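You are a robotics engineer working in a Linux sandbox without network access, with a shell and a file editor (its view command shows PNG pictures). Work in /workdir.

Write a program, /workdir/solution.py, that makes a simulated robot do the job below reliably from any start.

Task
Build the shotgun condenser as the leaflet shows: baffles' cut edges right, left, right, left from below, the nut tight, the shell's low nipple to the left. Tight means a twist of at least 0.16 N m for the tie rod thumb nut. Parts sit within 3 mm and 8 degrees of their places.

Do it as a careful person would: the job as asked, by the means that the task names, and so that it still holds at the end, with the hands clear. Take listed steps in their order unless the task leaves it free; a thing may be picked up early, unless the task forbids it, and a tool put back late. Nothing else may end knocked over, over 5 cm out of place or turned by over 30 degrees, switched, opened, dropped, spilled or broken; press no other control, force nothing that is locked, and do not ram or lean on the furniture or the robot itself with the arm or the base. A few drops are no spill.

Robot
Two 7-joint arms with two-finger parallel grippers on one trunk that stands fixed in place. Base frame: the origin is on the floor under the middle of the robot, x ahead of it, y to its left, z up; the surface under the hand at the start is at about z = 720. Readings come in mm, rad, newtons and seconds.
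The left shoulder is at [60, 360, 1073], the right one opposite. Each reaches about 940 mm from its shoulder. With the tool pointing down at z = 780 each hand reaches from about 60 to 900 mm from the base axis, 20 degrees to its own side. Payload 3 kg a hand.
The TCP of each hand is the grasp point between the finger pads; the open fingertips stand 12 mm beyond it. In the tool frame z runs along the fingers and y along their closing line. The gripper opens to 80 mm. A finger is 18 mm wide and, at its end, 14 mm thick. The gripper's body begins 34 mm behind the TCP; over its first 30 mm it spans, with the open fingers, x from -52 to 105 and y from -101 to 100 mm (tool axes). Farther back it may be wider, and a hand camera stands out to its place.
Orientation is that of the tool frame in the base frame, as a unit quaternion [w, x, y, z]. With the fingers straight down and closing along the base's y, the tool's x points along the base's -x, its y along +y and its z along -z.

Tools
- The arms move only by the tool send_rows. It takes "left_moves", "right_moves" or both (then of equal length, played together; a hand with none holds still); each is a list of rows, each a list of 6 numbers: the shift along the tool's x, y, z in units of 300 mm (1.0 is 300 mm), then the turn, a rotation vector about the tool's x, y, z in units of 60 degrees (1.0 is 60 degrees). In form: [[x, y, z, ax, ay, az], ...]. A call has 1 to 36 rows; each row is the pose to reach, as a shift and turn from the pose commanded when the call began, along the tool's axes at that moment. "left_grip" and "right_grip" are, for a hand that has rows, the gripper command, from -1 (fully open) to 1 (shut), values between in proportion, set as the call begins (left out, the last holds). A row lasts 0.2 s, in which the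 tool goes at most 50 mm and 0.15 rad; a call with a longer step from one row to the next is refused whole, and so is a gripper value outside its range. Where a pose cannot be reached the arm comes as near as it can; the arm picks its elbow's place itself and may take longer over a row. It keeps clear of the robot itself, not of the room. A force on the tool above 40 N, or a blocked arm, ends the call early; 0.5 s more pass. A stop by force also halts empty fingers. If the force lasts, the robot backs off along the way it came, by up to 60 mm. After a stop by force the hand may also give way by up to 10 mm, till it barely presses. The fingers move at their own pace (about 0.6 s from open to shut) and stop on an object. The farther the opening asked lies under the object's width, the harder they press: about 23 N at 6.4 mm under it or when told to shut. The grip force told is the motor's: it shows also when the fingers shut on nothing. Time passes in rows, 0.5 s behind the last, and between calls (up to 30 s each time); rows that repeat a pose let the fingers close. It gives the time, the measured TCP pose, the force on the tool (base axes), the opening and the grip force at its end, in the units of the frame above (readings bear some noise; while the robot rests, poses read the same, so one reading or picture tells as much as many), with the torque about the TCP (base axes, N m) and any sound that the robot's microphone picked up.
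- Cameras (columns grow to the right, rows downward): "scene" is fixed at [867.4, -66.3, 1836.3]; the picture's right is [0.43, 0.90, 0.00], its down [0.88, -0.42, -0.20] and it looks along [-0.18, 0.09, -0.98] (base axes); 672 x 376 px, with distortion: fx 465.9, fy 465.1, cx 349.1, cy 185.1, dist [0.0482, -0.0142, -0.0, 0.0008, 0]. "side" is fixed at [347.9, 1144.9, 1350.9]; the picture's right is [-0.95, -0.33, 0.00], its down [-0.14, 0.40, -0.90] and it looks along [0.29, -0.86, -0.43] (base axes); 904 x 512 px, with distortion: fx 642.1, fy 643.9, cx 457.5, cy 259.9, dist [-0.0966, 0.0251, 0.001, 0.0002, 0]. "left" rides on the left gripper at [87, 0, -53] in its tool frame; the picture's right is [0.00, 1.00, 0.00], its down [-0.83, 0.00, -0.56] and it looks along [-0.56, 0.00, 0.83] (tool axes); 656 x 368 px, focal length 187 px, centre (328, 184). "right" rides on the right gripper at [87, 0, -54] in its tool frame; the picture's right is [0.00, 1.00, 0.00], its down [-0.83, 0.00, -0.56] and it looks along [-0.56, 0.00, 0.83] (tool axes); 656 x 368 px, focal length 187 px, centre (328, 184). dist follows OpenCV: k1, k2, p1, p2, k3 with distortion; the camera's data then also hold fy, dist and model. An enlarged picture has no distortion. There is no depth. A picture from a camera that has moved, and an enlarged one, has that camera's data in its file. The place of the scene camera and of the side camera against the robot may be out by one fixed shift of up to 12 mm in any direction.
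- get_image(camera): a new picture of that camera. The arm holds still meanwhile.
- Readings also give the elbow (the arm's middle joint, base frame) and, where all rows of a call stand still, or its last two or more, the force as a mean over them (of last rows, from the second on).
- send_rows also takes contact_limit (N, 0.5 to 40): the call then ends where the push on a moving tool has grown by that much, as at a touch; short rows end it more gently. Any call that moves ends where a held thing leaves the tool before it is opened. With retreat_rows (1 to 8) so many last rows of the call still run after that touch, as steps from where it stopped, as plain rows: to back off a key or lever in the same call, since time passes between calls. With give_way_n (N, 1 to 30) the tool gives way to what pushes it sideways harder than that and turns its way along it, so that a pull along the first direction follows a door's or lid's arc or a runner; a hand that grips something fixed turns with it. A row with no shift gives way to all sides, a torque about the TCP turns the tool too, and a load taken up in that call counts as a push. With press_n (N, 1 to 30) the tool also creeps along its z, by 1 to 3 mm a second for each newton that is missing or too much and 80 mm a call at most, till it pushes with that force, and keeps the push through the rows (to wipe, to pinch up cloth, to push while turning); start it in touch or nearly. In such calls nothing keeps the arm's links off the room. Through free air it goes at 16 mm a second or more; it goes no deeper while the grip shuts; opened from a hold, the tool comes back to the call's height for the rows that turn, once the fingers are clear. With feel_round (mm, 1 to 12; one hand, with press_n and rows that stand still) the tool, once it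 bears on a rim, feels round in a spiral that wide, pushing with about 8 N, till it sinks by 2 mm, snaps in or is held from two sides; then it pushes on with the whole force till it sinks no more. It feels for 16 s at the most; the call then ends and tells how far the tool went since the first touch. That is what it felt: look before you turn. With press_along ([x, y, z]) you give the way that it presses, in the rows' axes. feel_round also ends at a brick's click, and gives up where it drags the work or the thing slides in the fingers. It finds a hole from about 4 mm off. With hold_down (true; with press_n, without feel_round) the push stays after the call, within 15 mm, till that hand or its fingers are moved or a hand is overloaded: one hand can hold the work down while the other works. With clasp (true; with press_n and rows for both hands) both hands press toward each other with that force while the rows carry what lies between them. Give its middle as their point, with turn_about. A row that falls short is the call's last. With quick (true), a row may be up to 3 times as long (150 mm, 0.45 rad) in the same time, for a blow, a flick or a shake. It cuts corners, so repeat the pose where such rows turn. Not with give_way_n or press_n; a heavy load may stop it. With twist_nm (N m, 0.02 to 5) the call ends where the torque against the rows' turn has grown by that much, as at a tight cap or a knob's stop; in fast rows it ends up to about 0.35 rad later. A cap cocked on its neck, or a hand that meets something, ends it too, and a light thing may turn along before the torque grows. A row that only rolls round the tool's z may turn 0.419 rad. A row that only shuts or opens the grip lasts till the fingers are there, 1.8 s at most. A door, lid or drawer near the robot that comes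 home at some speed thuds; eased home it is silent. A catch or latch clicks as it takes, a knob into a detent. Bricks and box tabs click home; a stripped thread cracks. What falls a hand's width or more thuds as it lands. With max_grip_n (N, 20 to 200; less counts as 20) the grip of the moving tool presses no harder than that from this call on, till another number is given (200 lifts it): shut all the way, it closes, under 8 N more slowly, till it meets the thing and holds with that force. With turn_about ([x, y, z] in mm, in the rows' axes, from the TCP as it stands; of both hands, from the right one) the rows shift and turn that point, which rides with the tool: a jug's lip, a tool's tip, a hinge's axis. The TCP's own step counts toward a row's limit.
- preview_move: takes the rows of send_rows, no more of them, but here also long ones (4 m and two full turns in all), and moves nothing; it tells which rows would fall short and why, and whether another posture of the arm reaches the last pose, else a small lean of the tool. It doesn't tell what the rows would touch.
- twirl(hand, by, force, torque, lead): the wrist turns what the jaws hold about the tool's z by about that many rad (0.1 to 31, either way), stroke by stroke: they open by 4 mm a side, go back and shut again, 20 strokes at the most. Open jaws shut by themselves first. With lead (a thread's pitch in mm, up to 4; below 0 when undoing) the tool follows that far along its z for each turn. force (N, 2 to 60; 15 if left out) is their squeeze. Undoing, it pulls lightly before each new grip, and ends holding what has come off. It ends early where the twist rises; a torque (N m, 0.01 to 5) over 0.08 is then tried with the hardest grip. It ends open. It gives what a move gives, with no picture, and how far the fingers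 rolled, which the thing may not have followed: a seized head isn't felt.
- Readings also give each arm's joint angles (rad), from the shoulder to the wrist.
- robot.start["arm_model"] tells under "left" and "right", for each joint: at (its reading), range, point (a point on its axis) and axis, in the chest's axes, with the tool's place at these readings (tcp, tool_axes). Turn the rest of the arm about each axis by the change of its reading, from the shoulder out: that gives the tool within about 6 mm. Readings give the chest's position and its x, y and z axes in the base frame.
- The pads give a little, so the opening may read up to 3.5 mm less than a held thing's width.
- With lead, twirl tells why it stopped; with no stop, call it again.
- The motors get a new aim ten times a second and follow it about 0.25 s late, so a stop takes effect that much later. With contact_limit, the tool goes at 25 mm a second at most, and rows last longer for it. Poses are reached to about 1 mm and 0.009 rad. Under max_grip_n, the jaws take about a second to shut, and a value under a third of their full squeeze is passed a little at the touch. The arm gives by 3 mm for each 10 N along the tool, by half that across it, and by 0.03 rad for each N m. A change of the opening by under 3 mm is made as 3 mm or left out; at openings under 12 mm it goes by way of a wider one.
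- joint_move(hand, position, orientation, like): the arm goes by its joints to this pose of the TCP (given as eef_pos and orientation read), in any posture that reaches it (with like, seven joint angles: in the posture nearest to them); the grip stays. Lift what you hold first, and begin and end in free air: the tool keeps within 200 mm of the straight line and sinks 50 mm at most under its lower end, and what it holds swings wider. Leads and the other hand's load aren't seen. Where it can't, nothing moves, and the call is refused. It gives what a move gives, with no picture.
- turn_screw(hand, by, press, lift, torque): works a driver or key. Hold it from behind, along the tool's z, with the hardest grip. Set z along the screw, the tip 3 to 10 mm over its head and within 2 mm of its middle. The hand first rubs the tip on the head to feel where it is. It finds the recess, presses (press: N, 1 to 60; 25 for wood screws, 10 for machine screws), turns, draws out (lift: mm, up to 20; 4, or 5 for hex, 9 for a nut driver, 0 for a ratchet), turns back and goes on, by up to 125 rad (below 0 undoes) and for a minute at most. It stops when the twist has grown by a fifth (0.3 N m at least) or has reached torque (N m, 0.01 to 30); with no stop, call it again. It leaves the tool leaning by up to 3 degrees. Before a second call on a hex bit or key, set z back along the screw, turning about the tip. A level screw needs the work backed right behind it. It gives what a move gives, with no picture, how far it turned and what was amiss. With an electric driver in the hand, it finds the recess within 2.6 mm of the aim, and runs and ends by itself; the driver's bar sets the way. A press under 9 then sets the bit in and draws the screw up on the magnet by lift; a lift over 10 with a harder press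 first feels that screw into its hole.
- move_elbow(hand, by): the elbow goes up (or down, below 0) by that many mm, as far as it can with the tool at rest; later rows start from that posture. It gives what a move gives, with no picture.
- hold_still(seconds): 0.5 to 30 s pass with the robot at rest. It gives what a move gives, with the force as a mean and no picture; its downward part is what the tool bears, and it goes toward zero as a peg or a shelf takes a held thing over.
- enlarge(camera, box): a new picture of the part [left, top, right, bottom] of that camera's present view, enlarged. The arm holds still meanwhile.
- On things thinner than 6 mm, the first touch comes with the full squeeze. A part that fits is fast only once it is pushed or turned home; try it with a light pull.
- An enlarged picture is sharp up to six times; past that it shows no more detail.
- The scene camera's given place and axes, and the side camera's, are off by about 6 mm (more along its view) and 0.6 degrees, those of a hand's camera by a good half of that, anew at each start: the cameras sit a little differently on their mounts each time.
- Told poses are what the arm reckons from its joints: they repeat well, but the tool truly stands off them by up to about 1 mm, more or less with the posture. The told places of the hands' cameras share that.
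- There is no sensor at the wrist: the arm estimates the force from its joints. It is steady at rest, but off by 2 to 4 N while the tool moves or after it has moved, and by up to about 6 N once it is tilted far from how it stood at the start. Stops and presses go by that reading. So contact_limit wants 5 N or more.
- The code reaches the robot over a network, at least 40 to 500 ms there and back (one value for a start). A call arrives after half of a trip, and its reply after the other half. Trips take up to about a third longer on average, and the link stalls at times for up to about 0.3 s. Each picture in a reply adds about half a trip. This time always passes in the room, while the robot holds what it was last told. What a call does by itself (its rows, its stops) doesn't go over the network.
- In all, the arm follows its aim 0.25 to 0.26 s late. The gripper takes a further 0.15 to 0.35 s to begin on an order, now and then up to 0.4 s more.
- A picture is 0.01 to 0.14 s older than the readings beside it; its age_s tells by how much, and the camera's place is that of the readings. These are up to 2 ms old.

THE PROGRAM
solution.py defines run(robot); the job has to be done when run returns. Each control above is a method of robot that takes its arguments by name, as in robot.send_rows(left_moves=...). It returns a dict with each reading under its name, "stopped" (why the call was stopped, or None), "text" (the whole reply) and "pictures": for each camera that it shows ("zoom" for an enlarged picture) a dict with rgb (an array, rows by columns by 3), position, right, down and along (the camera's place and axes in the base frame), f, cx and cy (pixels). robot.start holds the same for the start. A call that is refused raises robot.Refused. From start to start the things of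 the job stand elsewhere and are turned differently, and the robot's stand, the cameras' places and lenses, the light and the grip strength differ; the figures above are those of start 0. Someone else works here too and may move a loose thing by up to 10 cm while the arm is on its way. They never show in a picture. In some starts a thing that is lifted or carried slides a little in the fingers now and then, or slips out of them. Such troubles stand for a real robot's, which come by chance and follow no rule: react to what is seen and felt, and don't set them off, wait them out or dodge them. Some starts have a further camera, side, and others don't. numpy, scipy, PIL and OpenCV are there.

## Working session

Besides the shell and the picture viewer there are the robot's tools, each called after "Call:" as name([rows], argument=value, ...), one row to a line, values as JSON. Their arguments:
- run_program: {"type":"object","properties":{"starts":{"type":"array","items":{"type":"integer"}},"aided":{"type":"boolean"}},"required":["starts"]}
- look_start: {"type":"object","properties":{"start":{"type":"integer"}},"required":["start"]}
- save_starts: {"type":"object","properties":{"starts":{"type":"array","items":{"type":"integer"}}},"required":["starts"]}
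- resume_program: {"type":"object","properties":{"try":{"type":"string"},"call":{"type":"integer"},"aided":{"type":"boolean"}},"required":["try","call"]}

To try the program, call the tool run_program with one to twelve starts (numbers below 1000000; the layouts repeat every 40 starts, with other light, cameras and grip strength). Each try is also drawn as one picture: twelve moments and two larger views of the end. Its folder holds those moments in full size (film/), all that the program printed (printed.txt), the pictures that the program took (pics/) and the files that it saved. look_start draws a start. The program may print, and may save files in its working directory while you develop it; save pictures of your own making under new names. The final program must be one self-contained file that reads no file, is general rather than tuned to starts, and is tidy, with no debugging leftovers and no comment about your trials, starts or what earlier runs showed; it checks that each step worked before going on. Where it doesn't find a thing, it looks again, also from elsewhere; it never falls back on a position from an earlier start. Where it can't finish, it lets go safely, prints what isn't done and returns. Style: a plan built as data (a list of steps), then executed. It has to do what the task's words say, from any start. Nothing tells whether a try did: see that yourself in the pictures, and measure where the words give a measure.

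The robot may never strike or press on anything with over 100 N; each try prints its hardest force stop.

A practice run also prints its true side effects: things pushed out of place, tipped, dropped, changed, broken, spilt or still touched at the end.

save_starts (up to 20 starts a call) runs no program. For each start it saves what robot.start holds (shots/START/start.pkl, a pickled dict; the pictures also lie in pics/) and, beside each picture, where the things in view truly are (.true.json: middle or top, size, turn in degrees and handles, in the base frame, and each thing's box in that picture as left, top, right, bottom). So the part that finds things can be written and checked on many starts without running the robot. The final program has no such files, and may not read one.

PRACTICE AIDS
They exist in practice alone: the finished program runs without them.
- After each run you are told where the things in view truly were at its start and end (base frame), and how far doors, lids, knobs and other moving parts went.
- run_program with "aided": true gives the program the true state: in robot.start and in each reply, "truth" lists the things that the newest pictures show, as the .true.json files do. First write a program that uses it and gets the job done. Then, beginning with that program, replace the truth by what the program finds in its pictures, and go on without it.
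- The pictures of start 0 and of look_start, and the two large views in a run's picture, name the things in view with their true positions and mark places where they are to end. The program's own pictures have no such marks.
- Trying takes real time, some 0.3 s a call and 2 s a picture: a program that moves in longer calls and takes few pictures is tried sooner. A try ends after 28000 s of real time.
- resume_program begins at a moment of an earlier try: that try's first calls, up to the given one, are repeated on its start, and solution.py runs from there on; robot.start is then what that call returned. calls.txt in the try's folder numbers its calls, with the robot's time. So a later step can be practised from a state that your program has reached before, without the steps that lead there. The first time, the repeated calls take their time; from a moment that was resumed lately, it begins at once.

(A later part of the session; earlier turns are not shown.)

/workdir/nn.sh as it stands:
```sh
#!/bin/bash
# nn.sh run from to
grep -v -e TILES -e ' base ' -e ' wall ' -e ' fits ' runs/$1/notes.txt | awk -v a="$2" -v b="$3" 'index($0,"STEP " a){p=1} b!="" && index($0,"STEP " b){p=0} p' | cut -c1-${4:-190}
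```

Call:
run_program(starts=[2,7,9,13,28,29,41,43,45,51,52,59])

```text
start 2: the program ran to its end; ended at 1973 s after 797 calls; force stops 1, the hardest at 40 N; side effects: none; picture: runs/019_start2/film.png
truly, at the start (base frame, mm): vapour tube middle [665.0, 365.0, 783.0], turned -90.0 degrees; vapour tube middle [665.0, 305.0, 783.0], turned -90.0 degrees; vapour tube middle [665.0, 245.0, 783.0], turned -90.0 degrees; vapour tube middle [665.0, 185.0, 783.0], turned -90.0 degrees; brass spacer middle [481.0, 256.0, 739.0], turned 110.0 degrees; cut baffle middle [585.0, 386.0, 745.0], turned -90.0 degrees; brass spacer middle [683.0, 416.0, 739.0], turned -68.0 degrees; cut baffle middle [585.0, 294.0, 745.0], turned 90.0 degrees; brass spacer middle [472.0, 414.0, 739.0], turned -94.0 degrees; cut baffle middle [585.0, 226.0, 745.0], turned -90.0 degrees; brass spacer middle [494.0, 202.0, 739.0], turned 171.0 degrees; cut baffle middle [585.0, 134.0, 745.0], turned 90.0 degrees; brass spacer middle [575.0, 182.0, 739.0], turned -128.0 degrees; brass tube sheet middle [525.0, -185.0, 747.0], turned -90.0 degrees; condenser shell middle [650.0, -215.0, 784.0], turned -90.0 degrees; inlet cone middle [455.0, -264.0, 766.0], turned -40.0 degrees
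truly, at the end (base frame, mm): vapour tube middle [595.0, 20.0, 819.0], turned 156.0 degrees; vapour tube middle [614.0, -134.0, 783.0], turned -61.0 degrees; vapour tube middle [595.0, -2.0, 819.0], turned -149.0 degrees; vapour tube middle [550.0, 84.0, 754.0], turned 147.0 degrees; brass spacer middle [481.0, 256.0, 739.0], turned 110.0 degrees; cut baffle middle [585.0, 386.0, 745.0], turned -90.0 degrees; brass spacer middle [683.0, 416.0, 739.0], turned -68.0 degrees; cut baffle middle [585.0, 294.0, 745.0], turned 90.0 degrees; brass spacer middle [472.0, 414.0, 739.0], turned -94.0 degrees; cut baffle middle [585.0, 226.0, 745.0], turned -90.0 degrees; brass spacer middle [494.0, 202.0, 739.0], turned 171.0 degrees; cut baffle middle [585.0, 134.0, 745.0], turned 90.0 degrees; brass spacer middle [575.0, 182.0, 739.0], turned -128.0 degrees; brass tube sheet middle [525.0, -185.0, 747.0], turned -90.0 degrees; condenser shell middle [650.0, -215.0, 784.0], turned -90.0 degrees; inlet cone middle [455.0, -264.0, 766.0], turned -40.0 degrees
tube 1: injected drop
tube 2: injected drop
tube 3: injected drop
tube 3: the tube is not on its seat
tube 4: no hold on the tube is to be had
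tube 4: the tube is no longer where it was
tube 4: injected drop
tube 4: the tube is no longer where it was
tube 4: stopped in row 6 (left hand): the force on the tool passed its limit at 40 N (the readings are from after the stop); the commanded pose is now the measured one
tube 4: stopped in row 6 (left hand): the held thing left the tool; the commanded pose is now the measured one
tube 4: the tube is no longer where it was
tube 4: the tube is no longer where it was
tube 4: the tube is no longer where it was
tube 4: the arm fell short
tube 4: the part has not gone on
tube 4: the part has not gone on
tube 4: the part has not gone on
tube 4: the part has not gone on
tube 4: the part has not gone on
tube 4: the part has not gone on
tube 4: the part has not gone on
hands clear: the arm fell short
Not done: tube 4, spacer 1, baffle 1, cut edge right, spacer 2, baffle 2, cut edge left, spacer 3, baffle 3, cut edge right, spacer 4, baffle 4, cut edge left, spacer 5, tube sheet, thumb nut on the rod, thumb nut tight, shell, low nipple left, cone

start 7: the program ran to its end; ended at 1667 s after 746 calls; force stops 0; side effects: none; picture: runs/019_start7/film.png
truly, at the start (base frame, mm): vapour tube middle [715.0, 215.0, 783.0], turned -90.0 degrees; vapour tube middle [715.0, 155.0, 783.0], turned -90.0 degrees; vapour tube middle [715.0, 95.0, 783.0], turned -90.0 degrees; vapour tube middle [715.0, 35.0, 783.0], turned -90.0 degrees; brass spacer middle [570.0, 262.0, 739.0], turned 69.0 degrees; cut baffle middle [635.0, 236.0, 745.0], turned -90.0 degrees; brass spacer middle [698.0, 274.0, 739.0], turned -158.0 degrees; cut baffle middle [635.0, 145.0, 745.0], turned 90.0 degrees; brass spacer middle [545.0, 295.0, 727.0], turned -37.0 degrees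; cut baffle middle [635.0, 76.0, 745.0], turned -90.0 degrees; brass spacer middle [555.0, 69.0, 739.0], turned -90.0 degrees; cut baffle middle [635.0, -15.0, 745.0], turned 90.0 degrees; brass spacer middle [560.0, 31.0, 739.0], turned 39.0 degrees; brass tube sheet middle [575.0, -335.0, 747.0], turned -90.0 degrees; condenser shell middle [809.0, -454.0, 772.0], turned -165.0 degrees; inlet cone middle [788.0, -546.0, 760.0], turned -82.0 degrees
truly, at the end (base frame, mm): vapour tube middle [646.0, -156.0, 819.0], turned -120.0 degrees; vapour tube middle [646.0, -134.0, 819.0], turned 164.0 degrees; vapour tube middle [624.0, -156.0, 819.0], turned -45.0 degrees; vapour tube middle [624.0, -134.0, 819.0], turned -33.0 degrees; brass spacer middle [635.0, -145.0, 805.0], turned 81.0 degrees; cut baffle middle [635.0, -150.0, 813.0], turned 89.0 degrees; brass spacer middle [698.0, 274.0, 739.0], turned -158.0 degrees; cut baffle middle [683.0, 150.0, 751.0], turned -3.0 degrees; brass spacer middle [635.0, -145.0, 840.0], turned 69.0 degrees; cut baffle middle [635.0, -139.0, 796.0], turned -92.0 degrees; brass spacer middle [635.0, -145.0, 787.0], turned -70.0 degrees; cut baffle middle [635.0, -139.0, 831.0], turned -90.0 degrees; brass spacer middle [635.0, -144.0, 822.0], turned 36.0 degrees; brass tube sheet middle [575.0, -335.0, 747.0], turned -90.0 degrees; condenser shell middle [809.0, -454.0, 772.0], turned -165.0 degrees; inlet cone middle [788.0, -546.0, 760.0], turned -82.0 degrees
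tube 1: injected drop
tube 3: injected drop
tube 3: the tube is not on its seat
baffle 2, cut edge left: injected drop
baffle 2, cut edge left: the baffle is not on its seat
baffle 2, cut edge left: stopped in row 10 (left hand): the held thing left the tool; the commanded pose is now the measured one
spacer 3: injected drop
baffle 4, cut edge left: no baffle is to be seen
baffle 4, cut edge left: no baffle is to be seen
Not done: baffle 4, cut edge left, spacer 5, tube sheet, thumb nut on the rod, thumb nut tight, shell, low nipple left, cone

start 9: the program ran to its end; ended at 1189 s after 642 calls; force stops 0; side effects: none; picture: runs/019_start9/film.png
truly, at the start (base frame, mm): vapour tube middle [665.0, 365.0, 783.0], turned -90.0 degrees; vapour tube middle [665.0, 305.0, 783.0], turned -90.0 degrees; vapour tube middle [665.0, 245.0, 783.0], turned -90.0 degrees; vapour tube middle [665.0, 185.0, 783.0], turned -90.0 degrees; brass spacer middle [534.0, 447.0, 727.0], turned 34.0 degrees; cut baffle middle [585.0, 386.0, 745.0], turned -90.0 degrees; brass spacer middle [614.0, 339.0, 739.0], turned 32.0 degrees; cut baffle middle [585.0, 294.0, 745.0], turned 90.0 degrees; brass spacer middle [446.0, 392.0, 739.0], turned -93.0 degrees; cut baffle middle [585.0, 226.0, 745.0], turned -90.0 degrees; brass spacer middle [529.0, 213.0, 739.0], turned -56.0 degrees; cut baffle middle [585.0, 134.0, 745.0], turned 90.0 degrees; brass spacer middle [526.0, 131.0, 739.0], turned 0.0 degrees; brass tube sheet middle [525.0, -185.0, 747.0], turned -90.0 degrees; condenser shell middle [709.0, -245.0, 784.0], turned 107.0 degrees; inlet cone middle [593.0, -365.0, 766.0], turned -170.0 degrees
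truly, at the end (base frame, mm): vapour tube middle [596.0, 16.0, 819.0], turned 151.0 degrees; vapour tube middle [574.0, 16.0, 819.0], turned -148.0 degrees; vapour tube middle [574.0, -6.0, 819.0], turned -45.0 degrees; vapour tube middle [596.0, -6.0, 819.0], turned -135.0 degrees; brass spacer middle [585.0, 5.0, 857.0], turned 22.0 degrees; cut baffle middle [585.0, 10.0, 796.0], turned -89.0 degrees; brass spacer middle [585.0, 5.0, 805.0], turned 39.0 degrees; cut baffle middle [585.0, -1.0, 814.0], turned 90.0 degrees; brass spacer middle [585.0, 5.0, 840.0], turned -87.0 degrees; cut baffle middle [585.0, 11.0, 831.0], turned -90.0 degrees; brass spacer middle [585.0, 5.0, 787.0], turned -46.0 degrees; cut baffle middle [585.0, -1.0, 848.0], turned 90.0 degrees; brass spacer middle [585.0, 5.0, 822.0], turned 30.0 degrees; brass tube sheet middle [585.0, 5.0, 868.0], turned -91.0 degrees; condenser shell middle [585.0, 5.0, 820.0], turned -91.0 degrees; inlet cone middle [585.0, 5.0, 889.0], turned -152.0 degrees
tube 4: injected drop
spacer 2: injected drop
spacer 2: the spacer is no longer where it was
baffle 2, cut edge left: injected drop
baffle 4, cut edge left: injected drop
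spacer 5: injected drop
thumb nut on the rod: injected drop
thumb nut on the rod: the thumb nut is no longer where it was
shell, low nipple left: injected drop
cone: injected drop
Done.

start 13: the program ran to its end; ended at 1069 s after 541 calls; force stops 0; side effects: none; picture: runs/019_start13/film.png
truly, at the start (base frame, mm): vapour tube middle [765.0, 365.0, 783.0], turned -90.0 degrees; vapour tube middle [765.0, 305.0, 783.0], turned -90.0 degrees; vapour tube middle [765.0, 245.0, 783.0], turned -90.0 degrees; vapour tube middle [765.0, 185.0, 783.0], turned -90.0 degrees; brass spacer middle [559.0, 323.0, 739.0], turned 161.0 degrees; cut baffle middle [685.0, 386.0, 745.0], turned -90.0 degrees; brass spacer middle [787.0, 409.0, 739.0], turned 87.0 degrees; cut baffle middle [685.0, 294.0, 745.0], turned 90.0 degrees; brass spacer middle [597.0, 294.0, 739.0], turned 83.0 degrees; cut baffle middle [685.0, 226.0, 745.0], turned -90.0 degrees; brass spacer middle [613.0, 182.0, 739.0], turned 176.0 degrees; cut baffle middle [685.0, 134.0, 745.0], turned 90.0 degrees; brass spacer middle [585.0, 89.0, 739.0], turned -1.0 degrees; brass tube sheet middle [625.0, -185.0, 747.0], turned -90.0 degrees; condenser shell middle [750.0, -215.0, 784.0], turned -90.0 degrees; inlet cone middle [799.0, -417.0, 762.0], turned -19.0 degrees
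truly, at the end (base frame, mm): vapour tube middle [674.0, 16.0, 820.0], turned 79.0 degrees; vapour tube middle [674.0, -6.0, 820.0], turned -105.0 degrees; vapour tube middle [696.0, -6.0, 819.0], turned -135.0 degrees; vapour tube middle [696.0, 16.0, 819.0], turned 165.0 degrees; brass spacer middle [685.0, 5.0, 822.0], turned 158.0 degrees; cut baffle middle [685.0, 11.0, 831.0], turned -91.0 degrees; brass spacer middle [685.0, 5.0, 805.0], turned 77.0 degrees; cut baffle middle [685.0, -1.0, 814.0], turned 89.0 degrees; brass spacer middle [685.0, 5.0, 857.0], turned 141.0 degrees; cut baffle middle [685.0, 11.0, 796.0], turned -91.0 degrees; brass spacer middle [685.0, 5.0, 840.0], turned 145.0 degrees; cut baffle middle [685.0, -1.0, 848.0], turned 88.0 degrees; brass spacer middle [685.0, 5.0, 787.0], turned 22.0 degrees; brass tube sheet middle [685.0, 5.0, 868.0], turned -93.0 degrees; condenser shell middle [685.0, 5.0, 820.0], turned -89.0 degrees; inlet cone middle [685.0, 5.0, 889.0], turned 66.0 degrees
tube 1: injected drop
tube 2: injected drop
spacer 2: injected drop
tube sheet: injected drop
thumb nut on the rod: injected drop
Done.

start 28: the program ran to its end; ended at 989 s after 454 calls; force stops 0; side effects: none; picture: runs/019_start28/film.png
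truly, at the start (base frame, mm): vapour tube middle [765.0, 265.0, 783.0], turned -90.0 degrees; vapour tube middle [765.0, 205.0, 783.0], turned -90.0 degrees; vapour tube middle [765.0, 145.0, 783.0], turned -90.0 degrees; vapour tube middle [765.0, 85.0, 783.0], turned -90.0 degrees; brass spacer middle [629.0, 265.0, 739.0], turned -177.0 degrees; cut baffle middle [685.0, 286.0, 745.0], turned -90.0 degrees; brass spacer middle [785.0, 338.0, 727.0], turned 79.0 degrees; cut baffle middle [685.0, 195.0, 745.0], turned 90.0 degrees; brass spacer middle [638.0, 312.0, 739.0], turned 24.0 degrees; cut baffle middle [685.0, 126.0, 745.0], turned -90.0 degrees; brass spacer middle [605.0, 119.0, 739.0], turned -90.0 degrees; cut baffle middle [685.0, 35.0, 745.0], turned 90.0 degrees; brass spacer middle [621.0, 41.0, 739.0], turned -76.0 degrees; brass tube sheet middle [625.0, -285.0, 747.0], turned -90.0 degrees; condenser shell middle [750.0, -315.0, 784.0], turned -90.0 degrees; inlet cone middle [774.0, -492.0, 766.0], turned -60.0 degrees
truly, at the end (base frame, mm): vapour tube middle [674.0, -83.0, 820.0], turned -120.0 degrees; vapour tube middle [696.0, -106.0, 819.0], turned -136.0 degrees; vapour tube middle [696.0, -84.0, 819.0], turned 164.0 degrees; vapour tube middle [674.0, -106.0, 819.0], turned -46.0 degrees; brass spacer middle [685.0, -95.0, 822.0], turned -158.0 degrees; cut baffle middle [685.0, -89.0, 831.0], turned -93.0 degrees; brass spacer middle [685.0, -95.0, 857.0], turned 160.0 degrees; cut baffle middle [685.0, -101.0, 848.0], turned 89.0 degrees; brass spacer middle [685.0, -95.0, 787.0], turned 30.0 degrees; cut baffle middle [685.0, -89.0, 796.0], turned -90.0 degrees; brass spacer middle [686.0, -95.0, 840.0], turned -64.0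 degrees; cut baffle middle [685.0, -101.0, 814.0], turned 90.0 degrees; brass spacer middle [685.0, -95.0, 805.0], turned -46.0 degrees; brass tube sheet middle [685.0, -94.0, 868.0], turned -92.0 degrees; condenser shell middle [685.0, -95.0, 820.0], turned -89.0 degrees; inlet cone middle [684.0, -95.0, 890.0], turned -11.0 degrees
thumb nut tight: the controller broke the call off; the robot may have moved
thumb nut tight: stopped in row 5 (right hand): the held thing left the tool; the commanded pose is now the measured one
Done.

start 29: the program ran to its end; ended at 815 s after 423 calls; force stops 0; side effects: none; picture: runs/019_start29/film.png
truly, at the start (base frame, mm): vapour tube middle [665.0, 365.0, 783.0], turned -90.0 degrees; vapour tube middle [665.0, 305.0, 783.0], turned -90.0 degrees; vapour tube middle [665.0, 245.0, 783.0], turned -90.0 degrees; vapour tube middle [665.0, 185.0, 783.0], turned -90.0 degrees; brass spacer middle [521.0, 473.0, 727.0], turned 180.0 degrees; cut baffle middle [585.0, 386.0, 745.0], turned -90.0 degrees; brass spacer middle [638.0, 418.0, 739.0], turned 135.0 degrees; cut baffle middle [585.0, 295.0, 745.0], turned 90.0 degrees; brass spacer middle [514.0, 325.0, 739.0], turned -177.0 degrees; cut baffle middle [585.0, 226.0, 745.0], turned -90.0 degrees; brass spacer middle [483.0, -39.0, 739.0], turned -1.0 degrees; cut baffle middle [585.0, 135.0, 745.0], turned 90.0 degrees; brass spacer middle [565.0, 179.0, 739.0], turned 173.0 degrees; brass tube sheet middle [525.0, -185.0, 747.0], turned -90.0 degrees; condenser shell middle [696.0, -241.0, 784.0], turned -87.0 degrees; inlet cone middle [573.0, -274.0, 766.0], turned -114.0 degrees
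truly, at the end (base frame, mm): vapour tube middle [596.0, 16.0, 819.0], turned 150.0 degrees; vapour tube middle [574.0, 16.0, 819.0], turned -135.0 degrees; vapour tube middle [574.0, -6.0, 819.0], turned -46.0 degrees; vapour tube middle [596.0, -6.0, 819.0], turned -135.0 degrees; brass spacer middle [585.0, 5.0, 787.0], turned 159.0 degrees; cut baffle middle [585.0, 11.0, 831.0], turned -91.0 degrees; brass spacer middle [585.0, 5.0, 805.0], turned 136.0 degrees; cut baffle middle [585.0, -1.0, 848.0], turned 89.0 degrees; brass spacer middle [585.0, 5.0, 840.0], turned 169.0 degrees; cut baffle middle [585.0, 11.0, 796.0], turned -90.0 degrees; brass spacer middle [585.0, 5.0, 822.0], turned 22.0 degrees; cut baffle middle [585.0, 0.0, 814.0], turned 90.0 degrees; brass spacer middle [585.0, 5.0, 857.0], turned 160.0 degrees; brass tube sheet middle [586.0, 5.0, 868.0], turned -91.0 degrees; condenser shell middle [585.0, 5.0, 820.0], turned -89.0 degrees; inlet cone middle [585.0, 5.0, 889.0], turned -99.0 degrees
spacer 1: the spacer is no longer where it was
Done.

start 41: the program ran to its end; ended at 1061 s after 527 calls; force stops 0; side effects: none; picture: runs/019_start41/film.png
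truly, at the start (base frame, mm): vapour tube middle [715.0, 315.0, 783.0], turned -90.0 degrees; vapour tube middle [715.0, 255.0, 783.0], turned -90.0 degrees; vapour tube middle [715.0, 195.0, 783.0], turned -90.0 degrees; vapour tube middle [715.0, 135.0, 783.0], turned -90.0 degrees; brass spacer middle [529.0, 305.0, 739.0], turned 21.0 degrees; cut baffle middle [635.0, 336.0, 745.0], turned -90.0 degrees; brass spacer middle [627.0, 287.0, 739.0], turned 1.0 degrees; cut baffle middle [635.0, 245.0, 745.0], turned 90.0 degrees; brass spacer middle [660.0, 391.0, 727.0], turned 177.0 degrees; cut baffle middle [635.0, 176.0, 745.0], turned -90.0 degrees; brass spacer middle [557.0, 147.0, 739.0], turned 30.0 degrees; cut baffle middle [635.0, 85.0, 745.0], turned 90.0 degrees; brass spacer middle [563.0, 69.0, 739.0], turned -80.0 degrees; brass tube sheet middle [575.0, -235.0, 747.0], turned -90.0 degrees; condenser shell middle [873.0, -269.0, 747.0], turned -88.0 degrees; inlet cone middle [500.0, -350.0, 766.0], turned -142.0 degrees
truly, at the end (base frame, mm): vapour tube middle [624.0, -56.0, 819.0], turned -60.0 degrees; vapour tube middle [624.0, -34.0, 819.0], turned -120.0 degrees; vapour tube middle [646.0, -34.0, 820.0], turned 165.0 degrees; vapour tube middle [646.0, -56.0, 819.0], turned -135.0 degrees; brass spacer middle [635.0, -45.0, 822.0], turned 48.0 degrees; cut baffle middle [635.0, -50.0, 814.0], turned 90.0 degrees; brass spacer middle [635.0, -45.0, 787.0], turned 70.0 degrees; cut baffle middle [635.0, -39.0, 831.0], turned -90.0 degrees; brass spacer middle [635.0, -45.0, 857.0], turned 67.0 degrees; cut baffle middle [635.0, -39.0, 796.0], turned -90.0 degrees; brass spacer middle [635.0, -44.0, 840.0], turned 65.0 degrees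; cut baffle middle [635.0, -51.0, 849.0], turned 90.0 degrees; brass spacer middle [635.0, -45.0, 805.0], turned -51.0 degrees; brass tube sheet middle [635.0, -45.0, 868.0], turned -91.0 degrees; condenser shell middle [635.0, -45.0, 820.0], turned -90.0 degrees; inlet cone middle [635.0, -45.0, 889.0], turned -113.0 degrees
spacer 3: the spacer is no longer where it was
spacer 5: the arm fell short
spacer 5: the arm fell short
Done.

start 43: the program ran to its end; ended at 951 s after 451 calls; force stops 0; side effects: none; picture: runs/019_start43/film.png
truly, at the start (base frame, mm): vapour tube middle [715.0, 265.0, 783.0], turned -90.0 degrees; vapour tube middle [715.0, 205.0, 783.0], turned -90.0 degrees; vapour tube middle [715.0, 145.0, 783.0], turned -90.0 degrees; vapour tube middle [715.0, 85.0, 783.0], turned -90.0 degrees; brass spacer middle [493.0, 120.0, 739.0], turned 149.0 degrees; cut baffle middle [635.0, 286.0, 745.0], turned -90.0 degrees; brass spacer middle [493.0, 304.0, 739.0], turned 154.0 degrees; cut baffle middle [635.0, 194.0, 745.0], turned 90.0 degrees; brass spacer middle [511.0, 160.0, 739.0], turned 29.0 degrees; cut baffle middle [635.0, 126.0, 745.0], turned -90.0 degrees; brass spacer middle [537.0, 13.0, 739.0], turned 29.0 degrees; cut baffle middle [635.0, 34.0, 745.0], turned 90.0 degrees; brass spacer middle [555.0, 67.0, 739.0], turned -90.0 degrees; brass tube sheet middle [575.0, -285.0, 747.0], turned -90.0 degrees; condenser shell middle [700.0, -315.0, 784.0], turned -90.0 degrees; inlet cone middle [794.0, -431.0, 754.0], turned -171.0 degrees
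truly, at the end (base frame, mm): vapour tube middle [623.0, -106.0, 819.0], turned -43.0 degrees; vapour tube middle [645.0, -83.0, 819.0], turned 166.0 degrees; vapour tube middle [645.0, -105.0, 819.0], turned -119.0 degrees; vapour tube middle [623.0, -84.0, 820.0], turned -105.0 degrees; brass spacer middle [634.0, -95.0, 805.0], turned 176.0 degrees; cut baffle middle [634.0, -89.0, 831.0], turned -90.0 degrees; brass spacer middle [634.0, -95.0, 857.0], turned -172.0 degrees; cut baffle middle [634.0, -100.0, 848.0], turned 90.0 degrees; brass spacer middle [635.0, -94.0, 840.0], turned 60.0 degrees; cut baffle middle [634.0, -89.0, 796.0], turned -88.0 degrees; brass spacer middle [634.0, -95.0, 822.0], turned 66.0 degrees; cut baffle middle [634.0, -100.0, 814.0], turned 91.0 degrees; brass spacer middle [634.0, -95.0, 787.0], turned -45.0 degrees; brass tube sheet middle [635.0, -94.0, 868.0], turned -90.0 degrees; condenser shell middle [634.0, -94.0, 820.0], turned -90.0 degrees; inlet cone middle [634.0, -94.0, 889.0], turned -122.0 degrees
tube 2: stopped in row 7 (left hand): the held thing left the tool; the commanded pose is now the measured one
spacer 5: stopped in row 20 (left hand): the held thing left the tool; the commanded pose is now the measured one
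thumb nut tight: the controller broke the call off; the robot may have moved
thumb nut tight: the arm fell short
thumb nut tight: stopped in row 1 (right hand): the held thing left the tool; the commanded pose is now the measured one
Done.

start 45: the program ran to its end; ended at 1038 s after 445 calls; force stops 0; side effects: none; picture: runs/019_start45/film.png
truly, at the start (base frame, mm): vapour tube middle [765.0, 265.0, 783.0], turned -90.0 degrees; vapour tube middle [765.0, 205.0, 783.0], turned -90.0 degrees; vapour tube middle [765.0, 145.0, 783.0], turned -90.0 degrees; vapour tube middle [765.0, 85.0, 783.0], turned -90.0 degrees; brass spacer middle [751.0, 337.0, 727.0], turned 166.0 degrees; cut baffle middle [685.0, 286.0, 745.0], turned -90.0 degrees; brass spacer middle [766.0, 296.0, 739.0], turned 128.0 degrees; cut baffle middle [685.0, 194.0, 745.0], turned 90.0 degrees; brass spacer middle [554.0, 112.0, 739.0], turned -113.0 degrees; cut baffle middle [685.0, 126.0, 745.0], turned -90.0 degrees; brass spacer middle [644.0, 78.0, 739.0], turned 144.0 degrees; cut baffle middle [685.0, 34.0, 745.0], turned 90.0 degrees; brass spacer middle [600.0, 93.0, 739.0], turned 158.0 degrees; brass tube sheet middle [625.0, -285.0, 747.0], turned -90.0 degrees; condenser shell middle [917.0, -320.0, 747.0], turned -72.0 degrees; inlet cone middle [707.0, -495.0, 766.0], turned 0.0 degrees
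truly, at the end (base frame, mm): vapour tube middle [696.0, -84.0, 820.0], turned 150.0 degrees; vapour tube middle [674.0, -106.0, 820.0], turned -45.0 degrees; vapour tube middle [696.0, -106.0, 819.0], turned -135.0 degrees; vapour tube middle [674.0, -84.0, 820.0], turned -121.0 degrees; brass spacer middle [685.0, -95.0, 857.0], turned -115.0 degrees; cut baffle middle [686.0, -90.0, 831.0], turned -91.0 degrees; brass spacer middle [685.0, -95.0, 840.0], turned 169.0 degrees; cut baffle middle [685.0, -101.0, 848.0], turned 88.0 degrees; brass spacer middle [685.0, -95.0, 805.0], turned -125.0 degrees; cut baffle middle [685.0, -89.0, 796.0], turned -89.0 degrees; brass spacer middle [685.0, -95.0, 787.0], turned 171.0 degrees; cut baffle middle [685.0, -100.0, 814.0], turned 90.0 degrees; brass spacer middle [686.0, -95.0, 822.0], turned -158.0 degrees; brass tube sheet middle [685.0, -95.0, 868.0], turned -92.0 degrees; condenser shell middle [685.0, -95.0, 820.0], turned -90.0 degrees; inlet cone middle [685.0, -95.0, 889.0], turned 44.0 degrees
spacer 2: the spacer is no longer where it was
Done.

start 51: the program ran to its end; ended at 764 s after 400 calls; force stops 0; side effects: none; picture: runs/019_start51/film.png
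truly, at the start (base frame, mm): vapour tube middle [715.0, 365.0, 783.0], turned -90.0 degrees; vapour tube middle [715.0, 305.0, 783.0], turned -90.0 degrees; vapour tube middle [715.0, 245.0, 783.0], turned -90.0 degrees; vapour tube middle [715.0, 185.0, 783.0], turned -90.0 degrees; brass spacer middle [745.0, 350.0, 739.0], turned -53.0 degrees; cut baffle middle [635.0, 386.0, 745.0], turned -90.0 degrees; brass spacer middle [707.0, 443.0, 727.0], turned 76.0 degrees; cut baffle middle [635.0, 294.0, 745.0], turned 90.0 degrees; brass spacer middle [509.0, 263.0, 739.0], turned -16.0 degrees; cut baffle middle [635.0, 226.0, 745.0], turned -90.0 degrees; brass spacer middle [553.0, 183.0, 739.0], turned -170.0 degrees; cut baffle middle [635.0, 134.0, 745.0], turned 90.0 degrees; brass spacer middle [567.0, 122.0, 739.0], turned 168.0 degrees; brass tube sheet middle [575.0, -185.0, 747.0], turned -90.0 degrees; condenser shell middle [741.0, -266.0, 784.0], turned -117.0 degrees; inlet cone middle [511.0, -302.0, 766.0], turned 0.0 degrees
truly, at the end (base frame, mm): vapour tube middle [646.0, 16.0, 819.0], turned 142.0 degrees; vapour tube middle [624.0, -6.0, 819.0], turned -46.0 degrees; vapour tube middle [624.0, 16.0, 819.0], turned -119.0 degrees; vapour tube middle [646.0, -6.0, 819.0], turned -136.0 degrees; brass spacer middle [635.0, 5.0, 787.0], turned -55.0 degrees; cut baffle middle [635.0, 11.0, 831.0], turned -91.0 degrees; brass spacer middle [635.0, 5.0, 857.0], turned -23.0 degrees; cut baffle middle [635.0, -1.0, 848.0], turned 88.0 degrees; brass spacer middle [635.0, 5.0, 805.0], turned -1.0 degrees; cut baffle middle [635.0, 10.0, 796.0], turned -91.0 degrees; brass spacer middle [635.0, 5.0, 840.0], turned -114.0 degrees; cut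 baffle middle [635.0, -1.0, 814.0], turned 89.0 degrees; brass spacer middle [635.0, 5.0, 822.0], turned -161.0 degrees; brass tube sheet middle [635.0, 5.0, 868.0], turned -91.0 degrees; condenser shell middle [635.0, 5.0, 820.0], turned -89.0 degrees; inlet cone middle [635.0, 5.0, 889.0], turned 15.0 degrees
Done.

start 52: the program ran to its end; ended at 898 s after 402 calls; force stops 0; side effects: none; picture: runs/019_start52/film.png
truly, at the start (base frame, mm): vapour tube middle [765.0, 365.0, 783.0], turned -90.0 degrees; vapour tube middle [765.0, 305.0, 783.0], turned -90.0 degrees; vapour tube middle [765.0, 245.0, 783.0], turned -90.0 degrees; vapour tube middle [765.0, 185.0, 783.0], turned -90.0 degrees; brass spacer middle [561.0, 288.0, 739.0], turned -31.0 degrees; cut baffle middle [685.0, 386.0, 745.0], turned -90.0 degrees; brass spacer middle [587.0, 456.0, 727.0], turned -92.0 degrees; cut baffle middle [685.0, 294.0, 745.0], turned 90.0 degrees; brass spacer middle [730.0, 391.0, 739.0], turned 176.0 degrees; cut baffle middle [685.0, 226.0, 745.0], turned -90.0 degrees; brass spacer middle [586.0, 86.0, 739.0], turned 131.0 degrees; cut baffle middle [685.0, 134.0, 745.0], turned 90.0 degrees; brass spacer middle [614.0, 134.0, 739.0], turned 8.0 degrees; brass tube sheet middle [625.0, -185.0, 747.0], turned -90.0 degrees; condenser shell middle [719.0, -256.0, 784.0], turned -95.0 degrees; inlet cone middle [633.0, -353.0, 766.0], turned 145.0 degrees
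truly, at the end (base frame, mm): vapour tube middle [696.0, 16.0, 819.0], turned 150.0 degrees; vapour tube middle [674.0, -6.0, 820.0], turned -60.0 degrees; vapour tube middle [674.0, 16.0, 820.0], turned -120.0 degrees; vapour tube middle [696.0, -6.0, 819.0], turned -135.0 degrees; brass spacer middle [685.0, 5.0, 822.0], turned -25.0 degrees; cut baffle middle [686.0, 11.0, 831.0], turned -93.0 degrees; brass spacer middle [685.0, 5.0, 857.0], turned -138.0 degrees; cut baffle middle [685.0, -1.0, 814.0], turned 90.0 degrees; brass spacer middle [685.0, 5.0, 787.0], turned 176.0 degrees; cut baffle middle [685.0, 11.0, 796.0], turned -90.0 degrees; brass spacer middle [685.0, 5.0, 805.0], turned 157.0 degrees; cut baffle middle [685.0, 0.0, 848.0], turned 89.0 degrees; brass spacer middle [685.0, 5.0, 840.0], turned 22.0 degrees; brass tube sheet middle [685.0, 5.0, 868.0], turned -91.0 degrees; condenser shell middle [685.0, 5.0, 820.0], turned -90.0 degrees; inlet cone middle [685.0, 5.0, 889.0], turned 175.0 degrees
Done.

start 59: the program ran to its end; ended at 889 s after 424 calls; force stops 0; side effects: none; picture: runs/019_start59/film.png
truly, at the start (base frame, mm): vapour tube middle [815.0, 265.0, 783.0], turned -90.0 degrees; vapour tube middle [815.0, 205.0, 783.0], turned -90.0 degrees; vapour tube middle [815.0, 145.0, 783.0], turned -90.0 degrees; vapour tube middle [815.0, 85.0, 783.0], turned -90.0 degrees; brass spacer middle [729.0, 346.0, 727.0], turned -177.0 degrees; cut baffle middle [735.0, 286.0, 745.0], turned -90.0 degrees; brass spacer middle [585.0, 182.0, 739.0], turned -121.0 degrees; cut baffle middle [735.0, 195.0, 745.0], turned 90.0 degrees; brass spacer middle [634.0, 320.0, 739.0], turned -173.0 degrees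; cut baffle middle [735.0, 126.0, 745.0], turned -90.0 degrees; brass spacer middle [649.0, 25.0, 739.0], turned 39.0 degrees; cut baffle middle [735.0, 35.0, 745.0], turned 90.0 degrees; brass spacer middle [729.0, 81.0, 739.0], turned -10.0 degrees; brass tube sheet middle [675.0, -285.0, 747.0], turned -90.0 degrees; condenser shell middle [800.0, -315.0, 784.0], turned -90.0 degrees; inlet cone middle [726.0, -483.0, 766.0], turned -146.0 degrees
truly, at the end (base frame, mm): vapour tube middle [746.0, -84.0, 819.0], turned 59.0 degrees; vapour tube middle [724.0, -106.0, 819.0], turned -61.0 degrees; vapour tube middle [746.0, -106.0, 819.0], turned -120.0 degrees; vapour tube middle [724.0, -84.0, 819.0], turned -122.0 degrees; brass spacer middle [735.0, -95.0, 857.0], turned 66.0 degrees; cut baffle middle [735.0, -89.0, 831.0], turned -90.0 degrees; brass spacer middle [735.0, -95.0, 822.0], turned -112.0 degrees; cut baffle middle [735.0, -100.0, 848.0], turned 89.0 degrees; brass spacer middle [735.0, -95.0, 840.0], turned -175.0 degrees; cut baffle middle [735.0, -89.0, 796.0], turned -90.0 degrees; brass spacer middle [736.0, -94.0, 805.0], turned 67.0 degrees; cut baffle middle [735.0, -100.0, 814.0], turned 91.0 degrees; brass spacer middle [736.0, -95.0, 787.0], turned 6.0 degrees; brass tube sheet middle [735.0, -95.0, 868.0], turned -91.0 degrees; condenser shell middle [735.0, -95.0, 820.0], turned -90.0 degrees; inlet cone middle [735.0, -95.0, 889.0], turned -118.0 degrees
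spacer 1: the fingers closed on nothing
Done.
```

```bash
cd /workdir; for s in 28 43; do ./nn.sh 019_start$s "thumb nut tight" "shell" 230; done; for d in runs/019_*; do echo -n "$d: "; grep ' twirl \[' $d/notes.txt | grep -v TOLD | sed -e 's/.*rolled: \([0-9.]*\).*strokes: \([0-9]*\).*/\1(\2)/' | tr '\n' ' '; grep ' roll ' $d/notes.txt | sed 's/.* roll //' | awk '{printf " roll %s:%s(%sN)", $1,$2,$4}'; echo; done
```

```text
 656.6 c385 p140 STEP thumb nut tight
 663.7 c390 p141 MISHAP the controller broke the call off; the robot may have moved
 724.8 c391 p141 TOLD send_rows ['stopped in row 5 (right hand): the held thing left the tool; the commanded pose is now the measured one']
 724.8 c391 p141 STOP send_rows stopped in row 5 (right hand): the held thing left the tool; the comma
 724.8 c391 p141 MISHAP stopped in row 5 (right hand): the held thing left the tool; the commanded pose is now the measured one
 793.2 c398 p142 TOLD twirl ['fingers rolled: 17.802', 'strokes: 7']
 793.2 c398 p142 twirl [-0.1 -0.3 153.8 135.6 118.3 0.7] 35.3 ['fingers rolled: 17.802', 'strokes: 7']
 872.2 c400 p142 TOLD twirl ['stopped: the twist at the wrist rose to the torque asked for']
 872.2 c400 p142 STOP twirl the twist at the wrist rose to the torque asked for
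 872.2 c400 p142 twirl [0.4 -0.3 155.2 -175.8 37.9 1.1] 35.7 ['fingers rolled: 11.292', 'strokes: 9', 'stopped: the twist at the wrist rose to the torque asked for']
 879.4 c403 p142 TOLD send_rows ['stopped in row 2 (right hand): the torque grew by the amount asked; the commanded pose is now the measured one']
 879.4 c403 p142 STOP send_rows stopped in row 2 (right hand): the torque grew by the amount asked; th
 879.4 c403 p142 roll 0.18 1.09 22.1 32.1 [0.0, 0.34, -0.16] stopped in row 2 (right hand): the torque grew by the amount asked; the commanded pose is now the measured one
 887.2 c404 p142 roll 0.6 74.66 21.7 32.3 [-0.27, 0.32, 0.06] None
 893.3 c410 p143 seat 0.70[-0.2 -0.2 -0.1 -0.2 -0.4 -0.0] 0.70[-0.2 -0.2 -0.1 -0.2 -0.4 -0.0]
 661.9 c384 p147 STEP thumb nut tight
 668.8 c389 p148 MISHAP the controller broke the call off; the robot may have moved
 729.0 c390 p148 SHORT [0.3 0.4 180.0 -38.4 175.8 0.0] [-1.1 -1.5 167.5 -107.6 143.5 0.3] 0 [0.3, 0.456, 0.138, 1.909, -0.079, 0.773, -0.808]
 729.0 c390 p148 MISHAP the arm fell short
 729.8 c391 p148 TOLD send_rows ['stopped in row 1 (right hand): the held thing left the tool; the commanded pose is now the measured one']
 729.8 c391 p148 STOP send_rows stopped in row 1 (right hand): the held thing left the tool; the comma
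 729.8 c391 p148 MISHAP stopped in row 1 (right hand): the held thing left the tool; the commanded pose is now the measured one
 807.0 c399 p149 TOLD twirl ['fingers rolled: 19.373', 'strokes: 7']
 807.0 c399 p149 twirl [-0.6 0.7 153.3 -147.7 102.2 -0.5] 35.1 ['fingers rolled: 19.373', 'strokes: 7']
 848.3 c402 p149 TOLD twirl ['stopped: the twist at the wrist rose to the torque asked for']
 848.3 c402 p149 STOP twirl the twist at the wrist rose to the torque asked for
 848.3 c402 p149 twirl [-0.4 0.5 156.7 144.5 107.3 0.3] 34.7 ['fingers rolled: 3.735', 'strokes: 5', 'stopped: the twist at the wrist rose to the torque asked for']
 854.1 c405 p149 TOLD send_rows ['stopped in row 3 (left hand): the torque grew by the amount asked; the commanded pose is now the measured one']
 854.1 c405 p149 STOP send_rows stopped in row 3 (left hand): the torque grew by the amount asked; the
 854.1 c405 p149 roll 0.18 7.0 21.6 38.9 [-0.07, -0.16, -0.03] stopped in row 3 (left hand): the torque grew by the amount asked; the commanded pose is now the measured one
 862.4 c406 p149 roll 0.6 74.46 21.7 38.7 [-0.04, -0.23, 0.0] None
 868.6 c412 p150 seat 0.76[0.1 -0.0 -0.3 -0.0 -0.5 -0.0] 0.76[0.1 -0.0 -0.3 -0.0 -0.5 -0.0]
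runs/019_start13: 17.628(7) 17.628(7) 4.363(4) 17.628(7)  roll 0.18:11.7(25.1N) roll 0.6:75.29(25.2N) roll 0.18:2.35(24.6N) roll 0.6:74.95(24.7N)
runs/019_start2: 
runs/019_start28: 17.802(7) 11.292(9)  roll 0.18:1.09(32.1N) roll 0.6:74.66(32.3N)
runs/019_start29: 17.977(7) 17.977(7) 1.71(3)  roll 0.18:1.03(33.8N) roll 0.6:74.32(33.9N)
runs/019_start41: 17.977(7) 17.977(7) 14.137(10)  roll 0.18:4.79(20.8N) roll 0.6:74.84(21.6N)
runs/019_start43: 19.373(7) 3.735(5)  roll 0.18:7.0(38.9N) roll 0.6:74.46(38.7N)
runs/019_start45: 17.802(7) 17.802(7) 5.934(5) 14.382(8)  roll 0.18:11.46(23.2N) roll 0.6:75.37(23.3N) roll 0.18:2.09(23.0N) roll 0.6:74.22(22.7N)
runs/019_start51: 17.802(7) 17.802(7) 6.632(5)  roll 0.18:1.2(24.7N) roll 0.6:74.9(25.0N)
runs/019_start52: 17.628(7) 17.628(7) 3.072(4)  roll 0.18:0.17(34.7N) roll 0.6:74.9(34.1N)
runs/019_start59: 17.628(7) 17.628(7) 11.1(9)  roll 0.18:7.91(33.9N) roll 0.6:74.62(34.1N)
runs/019_start7: 
runs/019_start9: 17.977(7) 17.977(7) 2.531(4)  roll 0.18:3.85(36.9N) roll 0.6:74.54(37.4N)
```

```bash
cd /workdir && sed -n 388,394p runs/019_start28/calls.txt; sed -n 387,394p runs/019_start43/calls.txt; grep wall runs/019_start28/notes.txt | tail -6; grep wall runs/019_start43/notes.txt | tail -6;  grep wall runs/019_start29/notes.txt | tail -6; grep -l "broke the call" runs/*/printed.txt
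```

```text
388 660.8 s enlarge
389 661.2 s enlarge
390 663.7 s send_rows
391 724.8 s send_rows
392 726.0 s send_rows
393 727.8 s send_rows
394 728.1 s enlarge
387 665.9 s enlarge
388 666.4 s enlarge
389 668.8 s send_rows
390 729.0 s send_rows
391 729.8 s send_rows
392 730.8 s send_rows
393 734.1 s send_rows
394 738.3 s send_rows
 499.2 c299 p107 wall 1014.71 cpu 104.19
 590.8 c345 p131 wall 1239.68 cpu 133.57
 626.7 c365 p135 wall 1353.92 cpu 137.67
 656.6 c385 p140 wall 1453.15 cpu 141.08
 893.3 c410 p143 wall 2455.59 cpu 142.48
 938.0 c430 p148 wall 2555.25 cpu 153.01
 524.8 c301 p111 wall 1004.26 cpu 147.52
 602.9 c349 p139 wall 1148.16 cpu 173.96
 635.9 c368 p143 wall 1225.81 cpu 177.97
 661.9 c384 p147 wall 1308.54 cpu 180.38
 868.6 c412 p150 wall 2274.9 cpu 181.78
 915.0 c433 p155 wall 2351.81 cpu 190.47
 481.7 c316 p126 wall 990.37 cpu 134.27
 505.8 c332 p130 wall 1029.86 cpu 137.16
 536.3 c351 p134 wall 1102.03 cpu 141.81
 559.4 c366 p138 wall 1148.84 cpu 144.27
 741.3 c386 p140 wall 2037.38 cpu 145.33
 783.0 c406 p145 wall 2137.17 cpu 155.21
runs/019_start28/printed.txt
runs/019_start43/printed.txt
```

```bash
cd /workdir && ./nn.sh 019_start7 "baffle 2" "spacer 3" 200 | grep -v -e ' miss ' | head -80;  ./nn.sh 019_start7 "baffle 4" "hands" 200 | grep -v -e ' miss ' | head -30
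```

```text
 418.0 c252 p105 STEP baffle 2, cut edge left
 418.0 c252 p105 choose 12.44 left [-1.2 134.6 12.0 -0.0 -0.0 0.2] pick [-75.00 0.00 0.00] hold [0.00 0.00 5.00] 0 open 61.7 drop [-75.00 -0.00 0.00] [0.00 0.00 125.00] seat 0
 424.6 c254 p106 confirm baffle 0.84 [-1.2 134.6 12.0 -0.0 -0.0 0.2] -> [0.5 134.7 12.0 0.0 -0.0 0.2]
 429.8 c256 p106 gap 48.8 21.8
 429.8 c256 p106 convey [48, 105, 118, 125, 164, 177, 177, 177, 177]
 434.6 c258 p106 TOLD send_rows ['heard: thud']
 434.6 c258 p106 INJECT row 14 of 16
 434.6 c258 p106 MISHAP injected drop
 434.6 c258 p106 AT [-0.00 0.00 174.00] low 172
 436.9 c263 p107 seat 0.30[-0.1 0.1 -1.3 -0.3 -0.2 0.3] 0.30[-0.0 0.0 -1.6 -0.4 -0.2 0.2]
 441.3 c267 p108 seat 0.01[-0.1 -0.1 -1.1 0.7 0.7 -1.5] 0.19[-0.3 -0.2 -2.7 0.7 -2.1 -1.9]
 449.6 c272 p109 seat 0.07[0.3 -0.3 -0.5 0.7 0.8 1.5] 0.12[-0.2 0.2 -2.6 0.3 -1.0 -2.7]
 449.6 c272 p109 MISHAP the baffle is not on its seat
 458.4 c276 p110 confirm baffle 0.07 [0.0 135.0 12.0 0.0 0.0 0.0] -> [8.7 141.9 6.0 -0.0 0.0 2.0]
 458.4 c280 p114 leads baffle [0] [(0.82, [-1, 60, 17]), (0.82, [-1, 60, 17]), (0.42, [-8, 1, 49])]
 458.4 c281 p115 confirm baffle 0.0 [-0.8 60.4 16.0 0.0 0.0 -89.0] -> [-2.1 57.2 0.0 0.0 0.0 -89.0]
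 458.4 c282 p116 confirm baffle 0.0 [-0.9 60.5 16.0 0.0 -0.0 90.8] -> [-2.9 57.3 0.0 0.0 -0.0 90.8]
 458.4 c283 p117 confirm baffle 0.38 [-8.0 1.4 48.0 0.0 -0.0 -74.9] -> [-8.2 2.1 48.0 0.0 0.0 -73.8]
 458.4 c283 p117 leads baffle [] []
 485.9 c284 p117 REVIEW moved []
 488.0 c286 p118 confirm baffle 0.05 [0.0 135.0 12.0 0.0 0.0 0.0] -> [-0.9 134.9 12.0 0.0 0.0 -92.7]
 488.0 c290 p122 leads baffle [0] [(0.73, [-1, 60, 17]), (0.39, [-8, 21, 23])]
 488.0 c291 p123 confirm baffle 0.86 [-0.9 59.9 16.0 -0.0 -0.0 -179.2] -> [-0.8 60.2 16.0 0.0 -0.0 -179.2]
 488.0 c291 p123 leads baffle [] []
 506.4 c293 p124 confirm baffle 0.98 [-0.8 60.2 16.0 0.0 -0.0 -179.2] -> [-0.0 60.9 16.0 0.0 -0.0 -179.2]
 506.4 c293 p124 choose 12.94 left [-1.9 294.9 12.0 0.0 -0.0 0.3] pick [-75.00 -0.00 0.00] hold [0.00 0.00 5.00] 0 open 61.7 drop [-75.00 -0.00 0.00] [0.00 0.00 125.00] seat 0
 513.3 c295 p125 confirm baffle 0.79 [-1.9 294.9 12.0 0.0 -0.0 0.3] -> [-0.5 294.2 12.0 0.0 0.0 0.3]
 519.6 c297 p125 gap 48.8 21.9
 519.6 c297 p125 convey [56, 59, 59, 59, 59, 59, 59, 59, 61, 108, 128, 169, 177, 177, 177, 177]
 522.6 c298 p125 TOLD send_rows ['stopped in row 10 (left hand): the held thing left the tool; the commanded pose is now the measured one']
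 522.6 c298 p125 STOP send_rows stopped in row 10 (left hand): the held thing left the tool; the comma
 522.6 c298 p125 MISHAP stopped in row 10 (left hand): the held thing left the tool; the commanded pose is now the measured one
 522.6 c298 p125 AT [50.00 243.00 55.00] low 53
 528.5 c302 p126 confirm baffle 0.08 [0.0 135.0 12.0 0.0 0.0 0.0] -> [-2.0 138.5 22.0 -0.0 -0.0 4.4]
 528.5 c303 p127 confirm baffle 0.08 [0.0 215.0 12.0 0.0 0.0 180.0] -> [-2.6 216.0 22.0 0.0 0.0 2.4]
 528.5 c304 p128 confirm baffle 0.07 [0.0 295.0 12.0 0.0 0.0 -0.0] -> [10.0 303.0 12.0 0.0 0.0 -92.4]
 528.5 c308 p132 leads baffle [0] [(0.96, [-2, 376, 13]), (0.96, [-2, 375, 15])]
 528.5 c308 p132 leads baffle [] []
 551.4 c310 p133 confirm baffle 0.98 [-2.3 374.9 12.0 -0.0 0.0 -179.8] -> [-2.0 375.3 12.0 -0.0 0.0 -179.8]
 551.4 c311 p134 confirm spacer 0.92 [-76.5 175.4 0.0 0.0 -0.0 0.0] -> [-76.4 175.4 0.0 0.0 -0.0 0.0]
 551.4 c311 p134 REVIEW moved []
 554.8 c313 p135 confirm baffle 0.15 [0.0 135.0 12.0 0.0 0.0 0.0] -> [-4.0 124.5 6.0 -0.0 0.0 -78.6]
 554.8 c314 p136 confirm baffle 0.12 [0.0 215.0 12.0 0.0 0.0 180.0] -> [2.0 215.1 16.0 0.0 -0.0 175.6]
 554.8 c315 p137 confirm baffle 0.16 [0.0 295.0 12.0 0.0 0.0 -0.0] -> [13.2 289.9 0.0 -0.0 0.0 -29.1]
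 554.8 c319 p141 leads baffle [0] []
 554.8 c319 p141 leads baffle [] []
 580.5 c321 p142 confirm baffle 0.06 [0.0 135.0 12.0 0.0 0.0 0.0] -> [-4.1 134.1 16.0 0.0 -0.0 83.4]
 580.5 c322 p143 confirm baffle 0.1 [0.0 215.0 12.0 0.0 0.0 180.0] -> [7.2 202.9 12.0 -0.0 -0.0 -179.7]
 580.5 c323 p144 confirm baffle 0.05 [0.0 295.0 12.0 0.0 0.0 -0.0] -> [-4.2 294.4 16.0 0.0 0.0 91.0]
 580.5 c332 p153 leads baffle [0] [(0.41, [-1, -1, 49])]
 580.5 c332 p153 leads baffle [] []
 580.5 c332 p153 choose 13.88 left [-2.0 375.3 12.0 -0.0 0.0 -179.8] pick [75.00 0.00 0.00] hold [0.00 0.00 5.00] 0 open 61.7 drop [-105.00 -0.00 0.00] [0.00 0.00 125.00] seat 0
 616.3 c334 p154 confirm baffle 0.97 [-2.0 375.3 12.0 -0.0 0.0 -179.8] -> [-2.7 376.7 12.0 0.0 0.0 -179.6]
 621.5 c336 p154 gap 48.8 21.8
 621.5 c336 p154 convey [50, 54, 58, 58, 58, 58, 58, 58, 58, 58, 58, 58, 58, 58, 58, 58, 58, 59, 59, 116, 119, 121, 125, 158, 170, 177, 177, 177, 177]
 630.5 c341 p155 twist 0.88 -0.07
 633.4 c345 p156 twist 0.9 -0.85
 639.1 c346 p156 lowered -0.0 [-0.3, -1.9, -0.6]
 642.2 c351 p157 seat 0.75[0.0 -0.2 -0.2 0.5 -0.3 0.0] 0.76[0.0 -0.2 -0.2 0.5 -0.4 0.0]
 801.7 c446 p192 STEP baffle 4, cut edge left
 805.1 c448 p193 confirm baffle 0.07 [0.0 135.0 12.0 0.0 0.0 0.0] -> [5.1 129.9 6.0 0.0 -0.0 179.9]
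 805.1 c449 p194 confirm baffle 0.1 [0.0 215.0 12.0 0.0 0.0 180.0] -> [6.9 202.4 12.0 0.0 0.0 178.9]
 805.1 c450 p195 confirm baffle 0.07 [0.0 295.0 12.0 0.0 0.0 -0.0] -> [-4.0 293.0 16.0 -0.0 -0.0 94.5]
 805.1 c451 p196 confirm baffle 0.14 [0.0 375.0 12.0 0.0 0.0 180.0] -> [8.4 362.6 12.0 0.0 -0.0 -171.9]
 805.1 c460 p205 leads baffle [0] [(0.46, [0, -1, 49]), (0.41, [-1, -1, 49]), (0.39, [-15, 15, 23])]
 805.1 c460 p205 leads baffle [] []
 839.0 c462 p206 confirm spacer 0.88 [67.4 426.4 -12.0 0.0 -0.0 0.0] -> [61.0 419.9 0.0 0.0 -0.0 -0.0]
 839.0 c462 p206 REVIEW moved []
 841.6 c464 p207 confirm baffle 0.15 [0.0 135.0 12.0 0.0 0.0 0.0] -> [-2.5 124.3 6.0 -0.0 0.0 -70.3]
 841.6 c465 p208 confirm baffle 0.13 [0.0 215.0 12.0 0.0 0.0 180.0] -> [5.7 200.9 0.0 0.0 -0.0 173.1]
 841.6 c466 p209 confirm baffle 0.1 [0.0 295.0 12.0 0.0 0.0 -0.0] -> [10.6 298.6 0.0 0.0 -0.0 -0.3]
 841.6 c467 p210 confirm baffle 0.11 [0.0 375.0 12.0 0.0 0.0 180.0] -> [6.5 366.7 12.0 -0.0 0.0 -178.1]
 841.6 c476 p219 leads baffle [0] [(0.38, [-14, 22, 23])]
 841.6 c476 p219 leads baffle [] []
 880.9 c477 p219 SHORT [-90.0 -25.0 260.0 0.0 180.0 0.0] [-89.4 -25.9 257.0 -0.2 -180.0 -0.7] 0 [1.133, 0.653, -0.412, 1.386, 0.269, 1.164, 0.682]
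 880.9 c478 p220 confirm baffle 0.08 [0.0 135.0 12.0 0.0 0.0 0.0] -> [-1.8 132.6 12.0 -0.0 0.0 -1.0]
 880.9 c479 p221 confirm baffle 0.1 [0.0 215.0 12.0 0.0 0.0 180.0] -> [-1.9 213.8 12.0 -0.0 0.0 -86.7]
 880.9 c480 p222 confirm baffle 0.1 [0.0 295.0 12.0 0.0 0.0 -0.0] -> [11.1 299.9 0.0 -0.0 0.0 -2.3]
 880.9 c481 p223 confirm baffle 0.14 [0.0 375.0 12.0 0.0 0.0 180.0] -> [-2.1 369.8 12.0 -0.0 -0.0 -87.5]
 880.9 c490 p232 leads baffle [0] [(0.46, [-2, 0, 49])]
 880.9 c490 p232 leads baffle [] []
 915.5 c492 p233 confirm baffle 0.1 [0.0 135.0 12.0 0.0 0.0 0.0] -> [6.7 140.5 6.0 -0.0 -0.0 -91.3]
 915.5 c498 p239 leads baffle [0] [(0.47, [-16, 0, 49]), (0.46, [-6, 0, 49]), (0.38, [-16, 0, 49]), (0.38, [-1, 0, 49])]
 915.5 c499 p240 confirm baffle 0.39 [-16.5 0.2 48.0 0.0 0.0 -117.1] -> [-16.3 0.2 48.0 -0.0 0.0 -117.2]
 915.5 c500 p241 confirm baffle 0.36 [-16.4 -0.0 48.0 0.0 0.0 -16.9] -> [-16.3 0.3 48.0 -0.0 0.0 -107.7]
 915.5 c500 p241 leads baffle [] []
 944.0 c505 p245 leads baffle [0] []
 944.0 c505 p245 leads baffle [] []
 957.7 c509 p248 leads baffle [0] []
```

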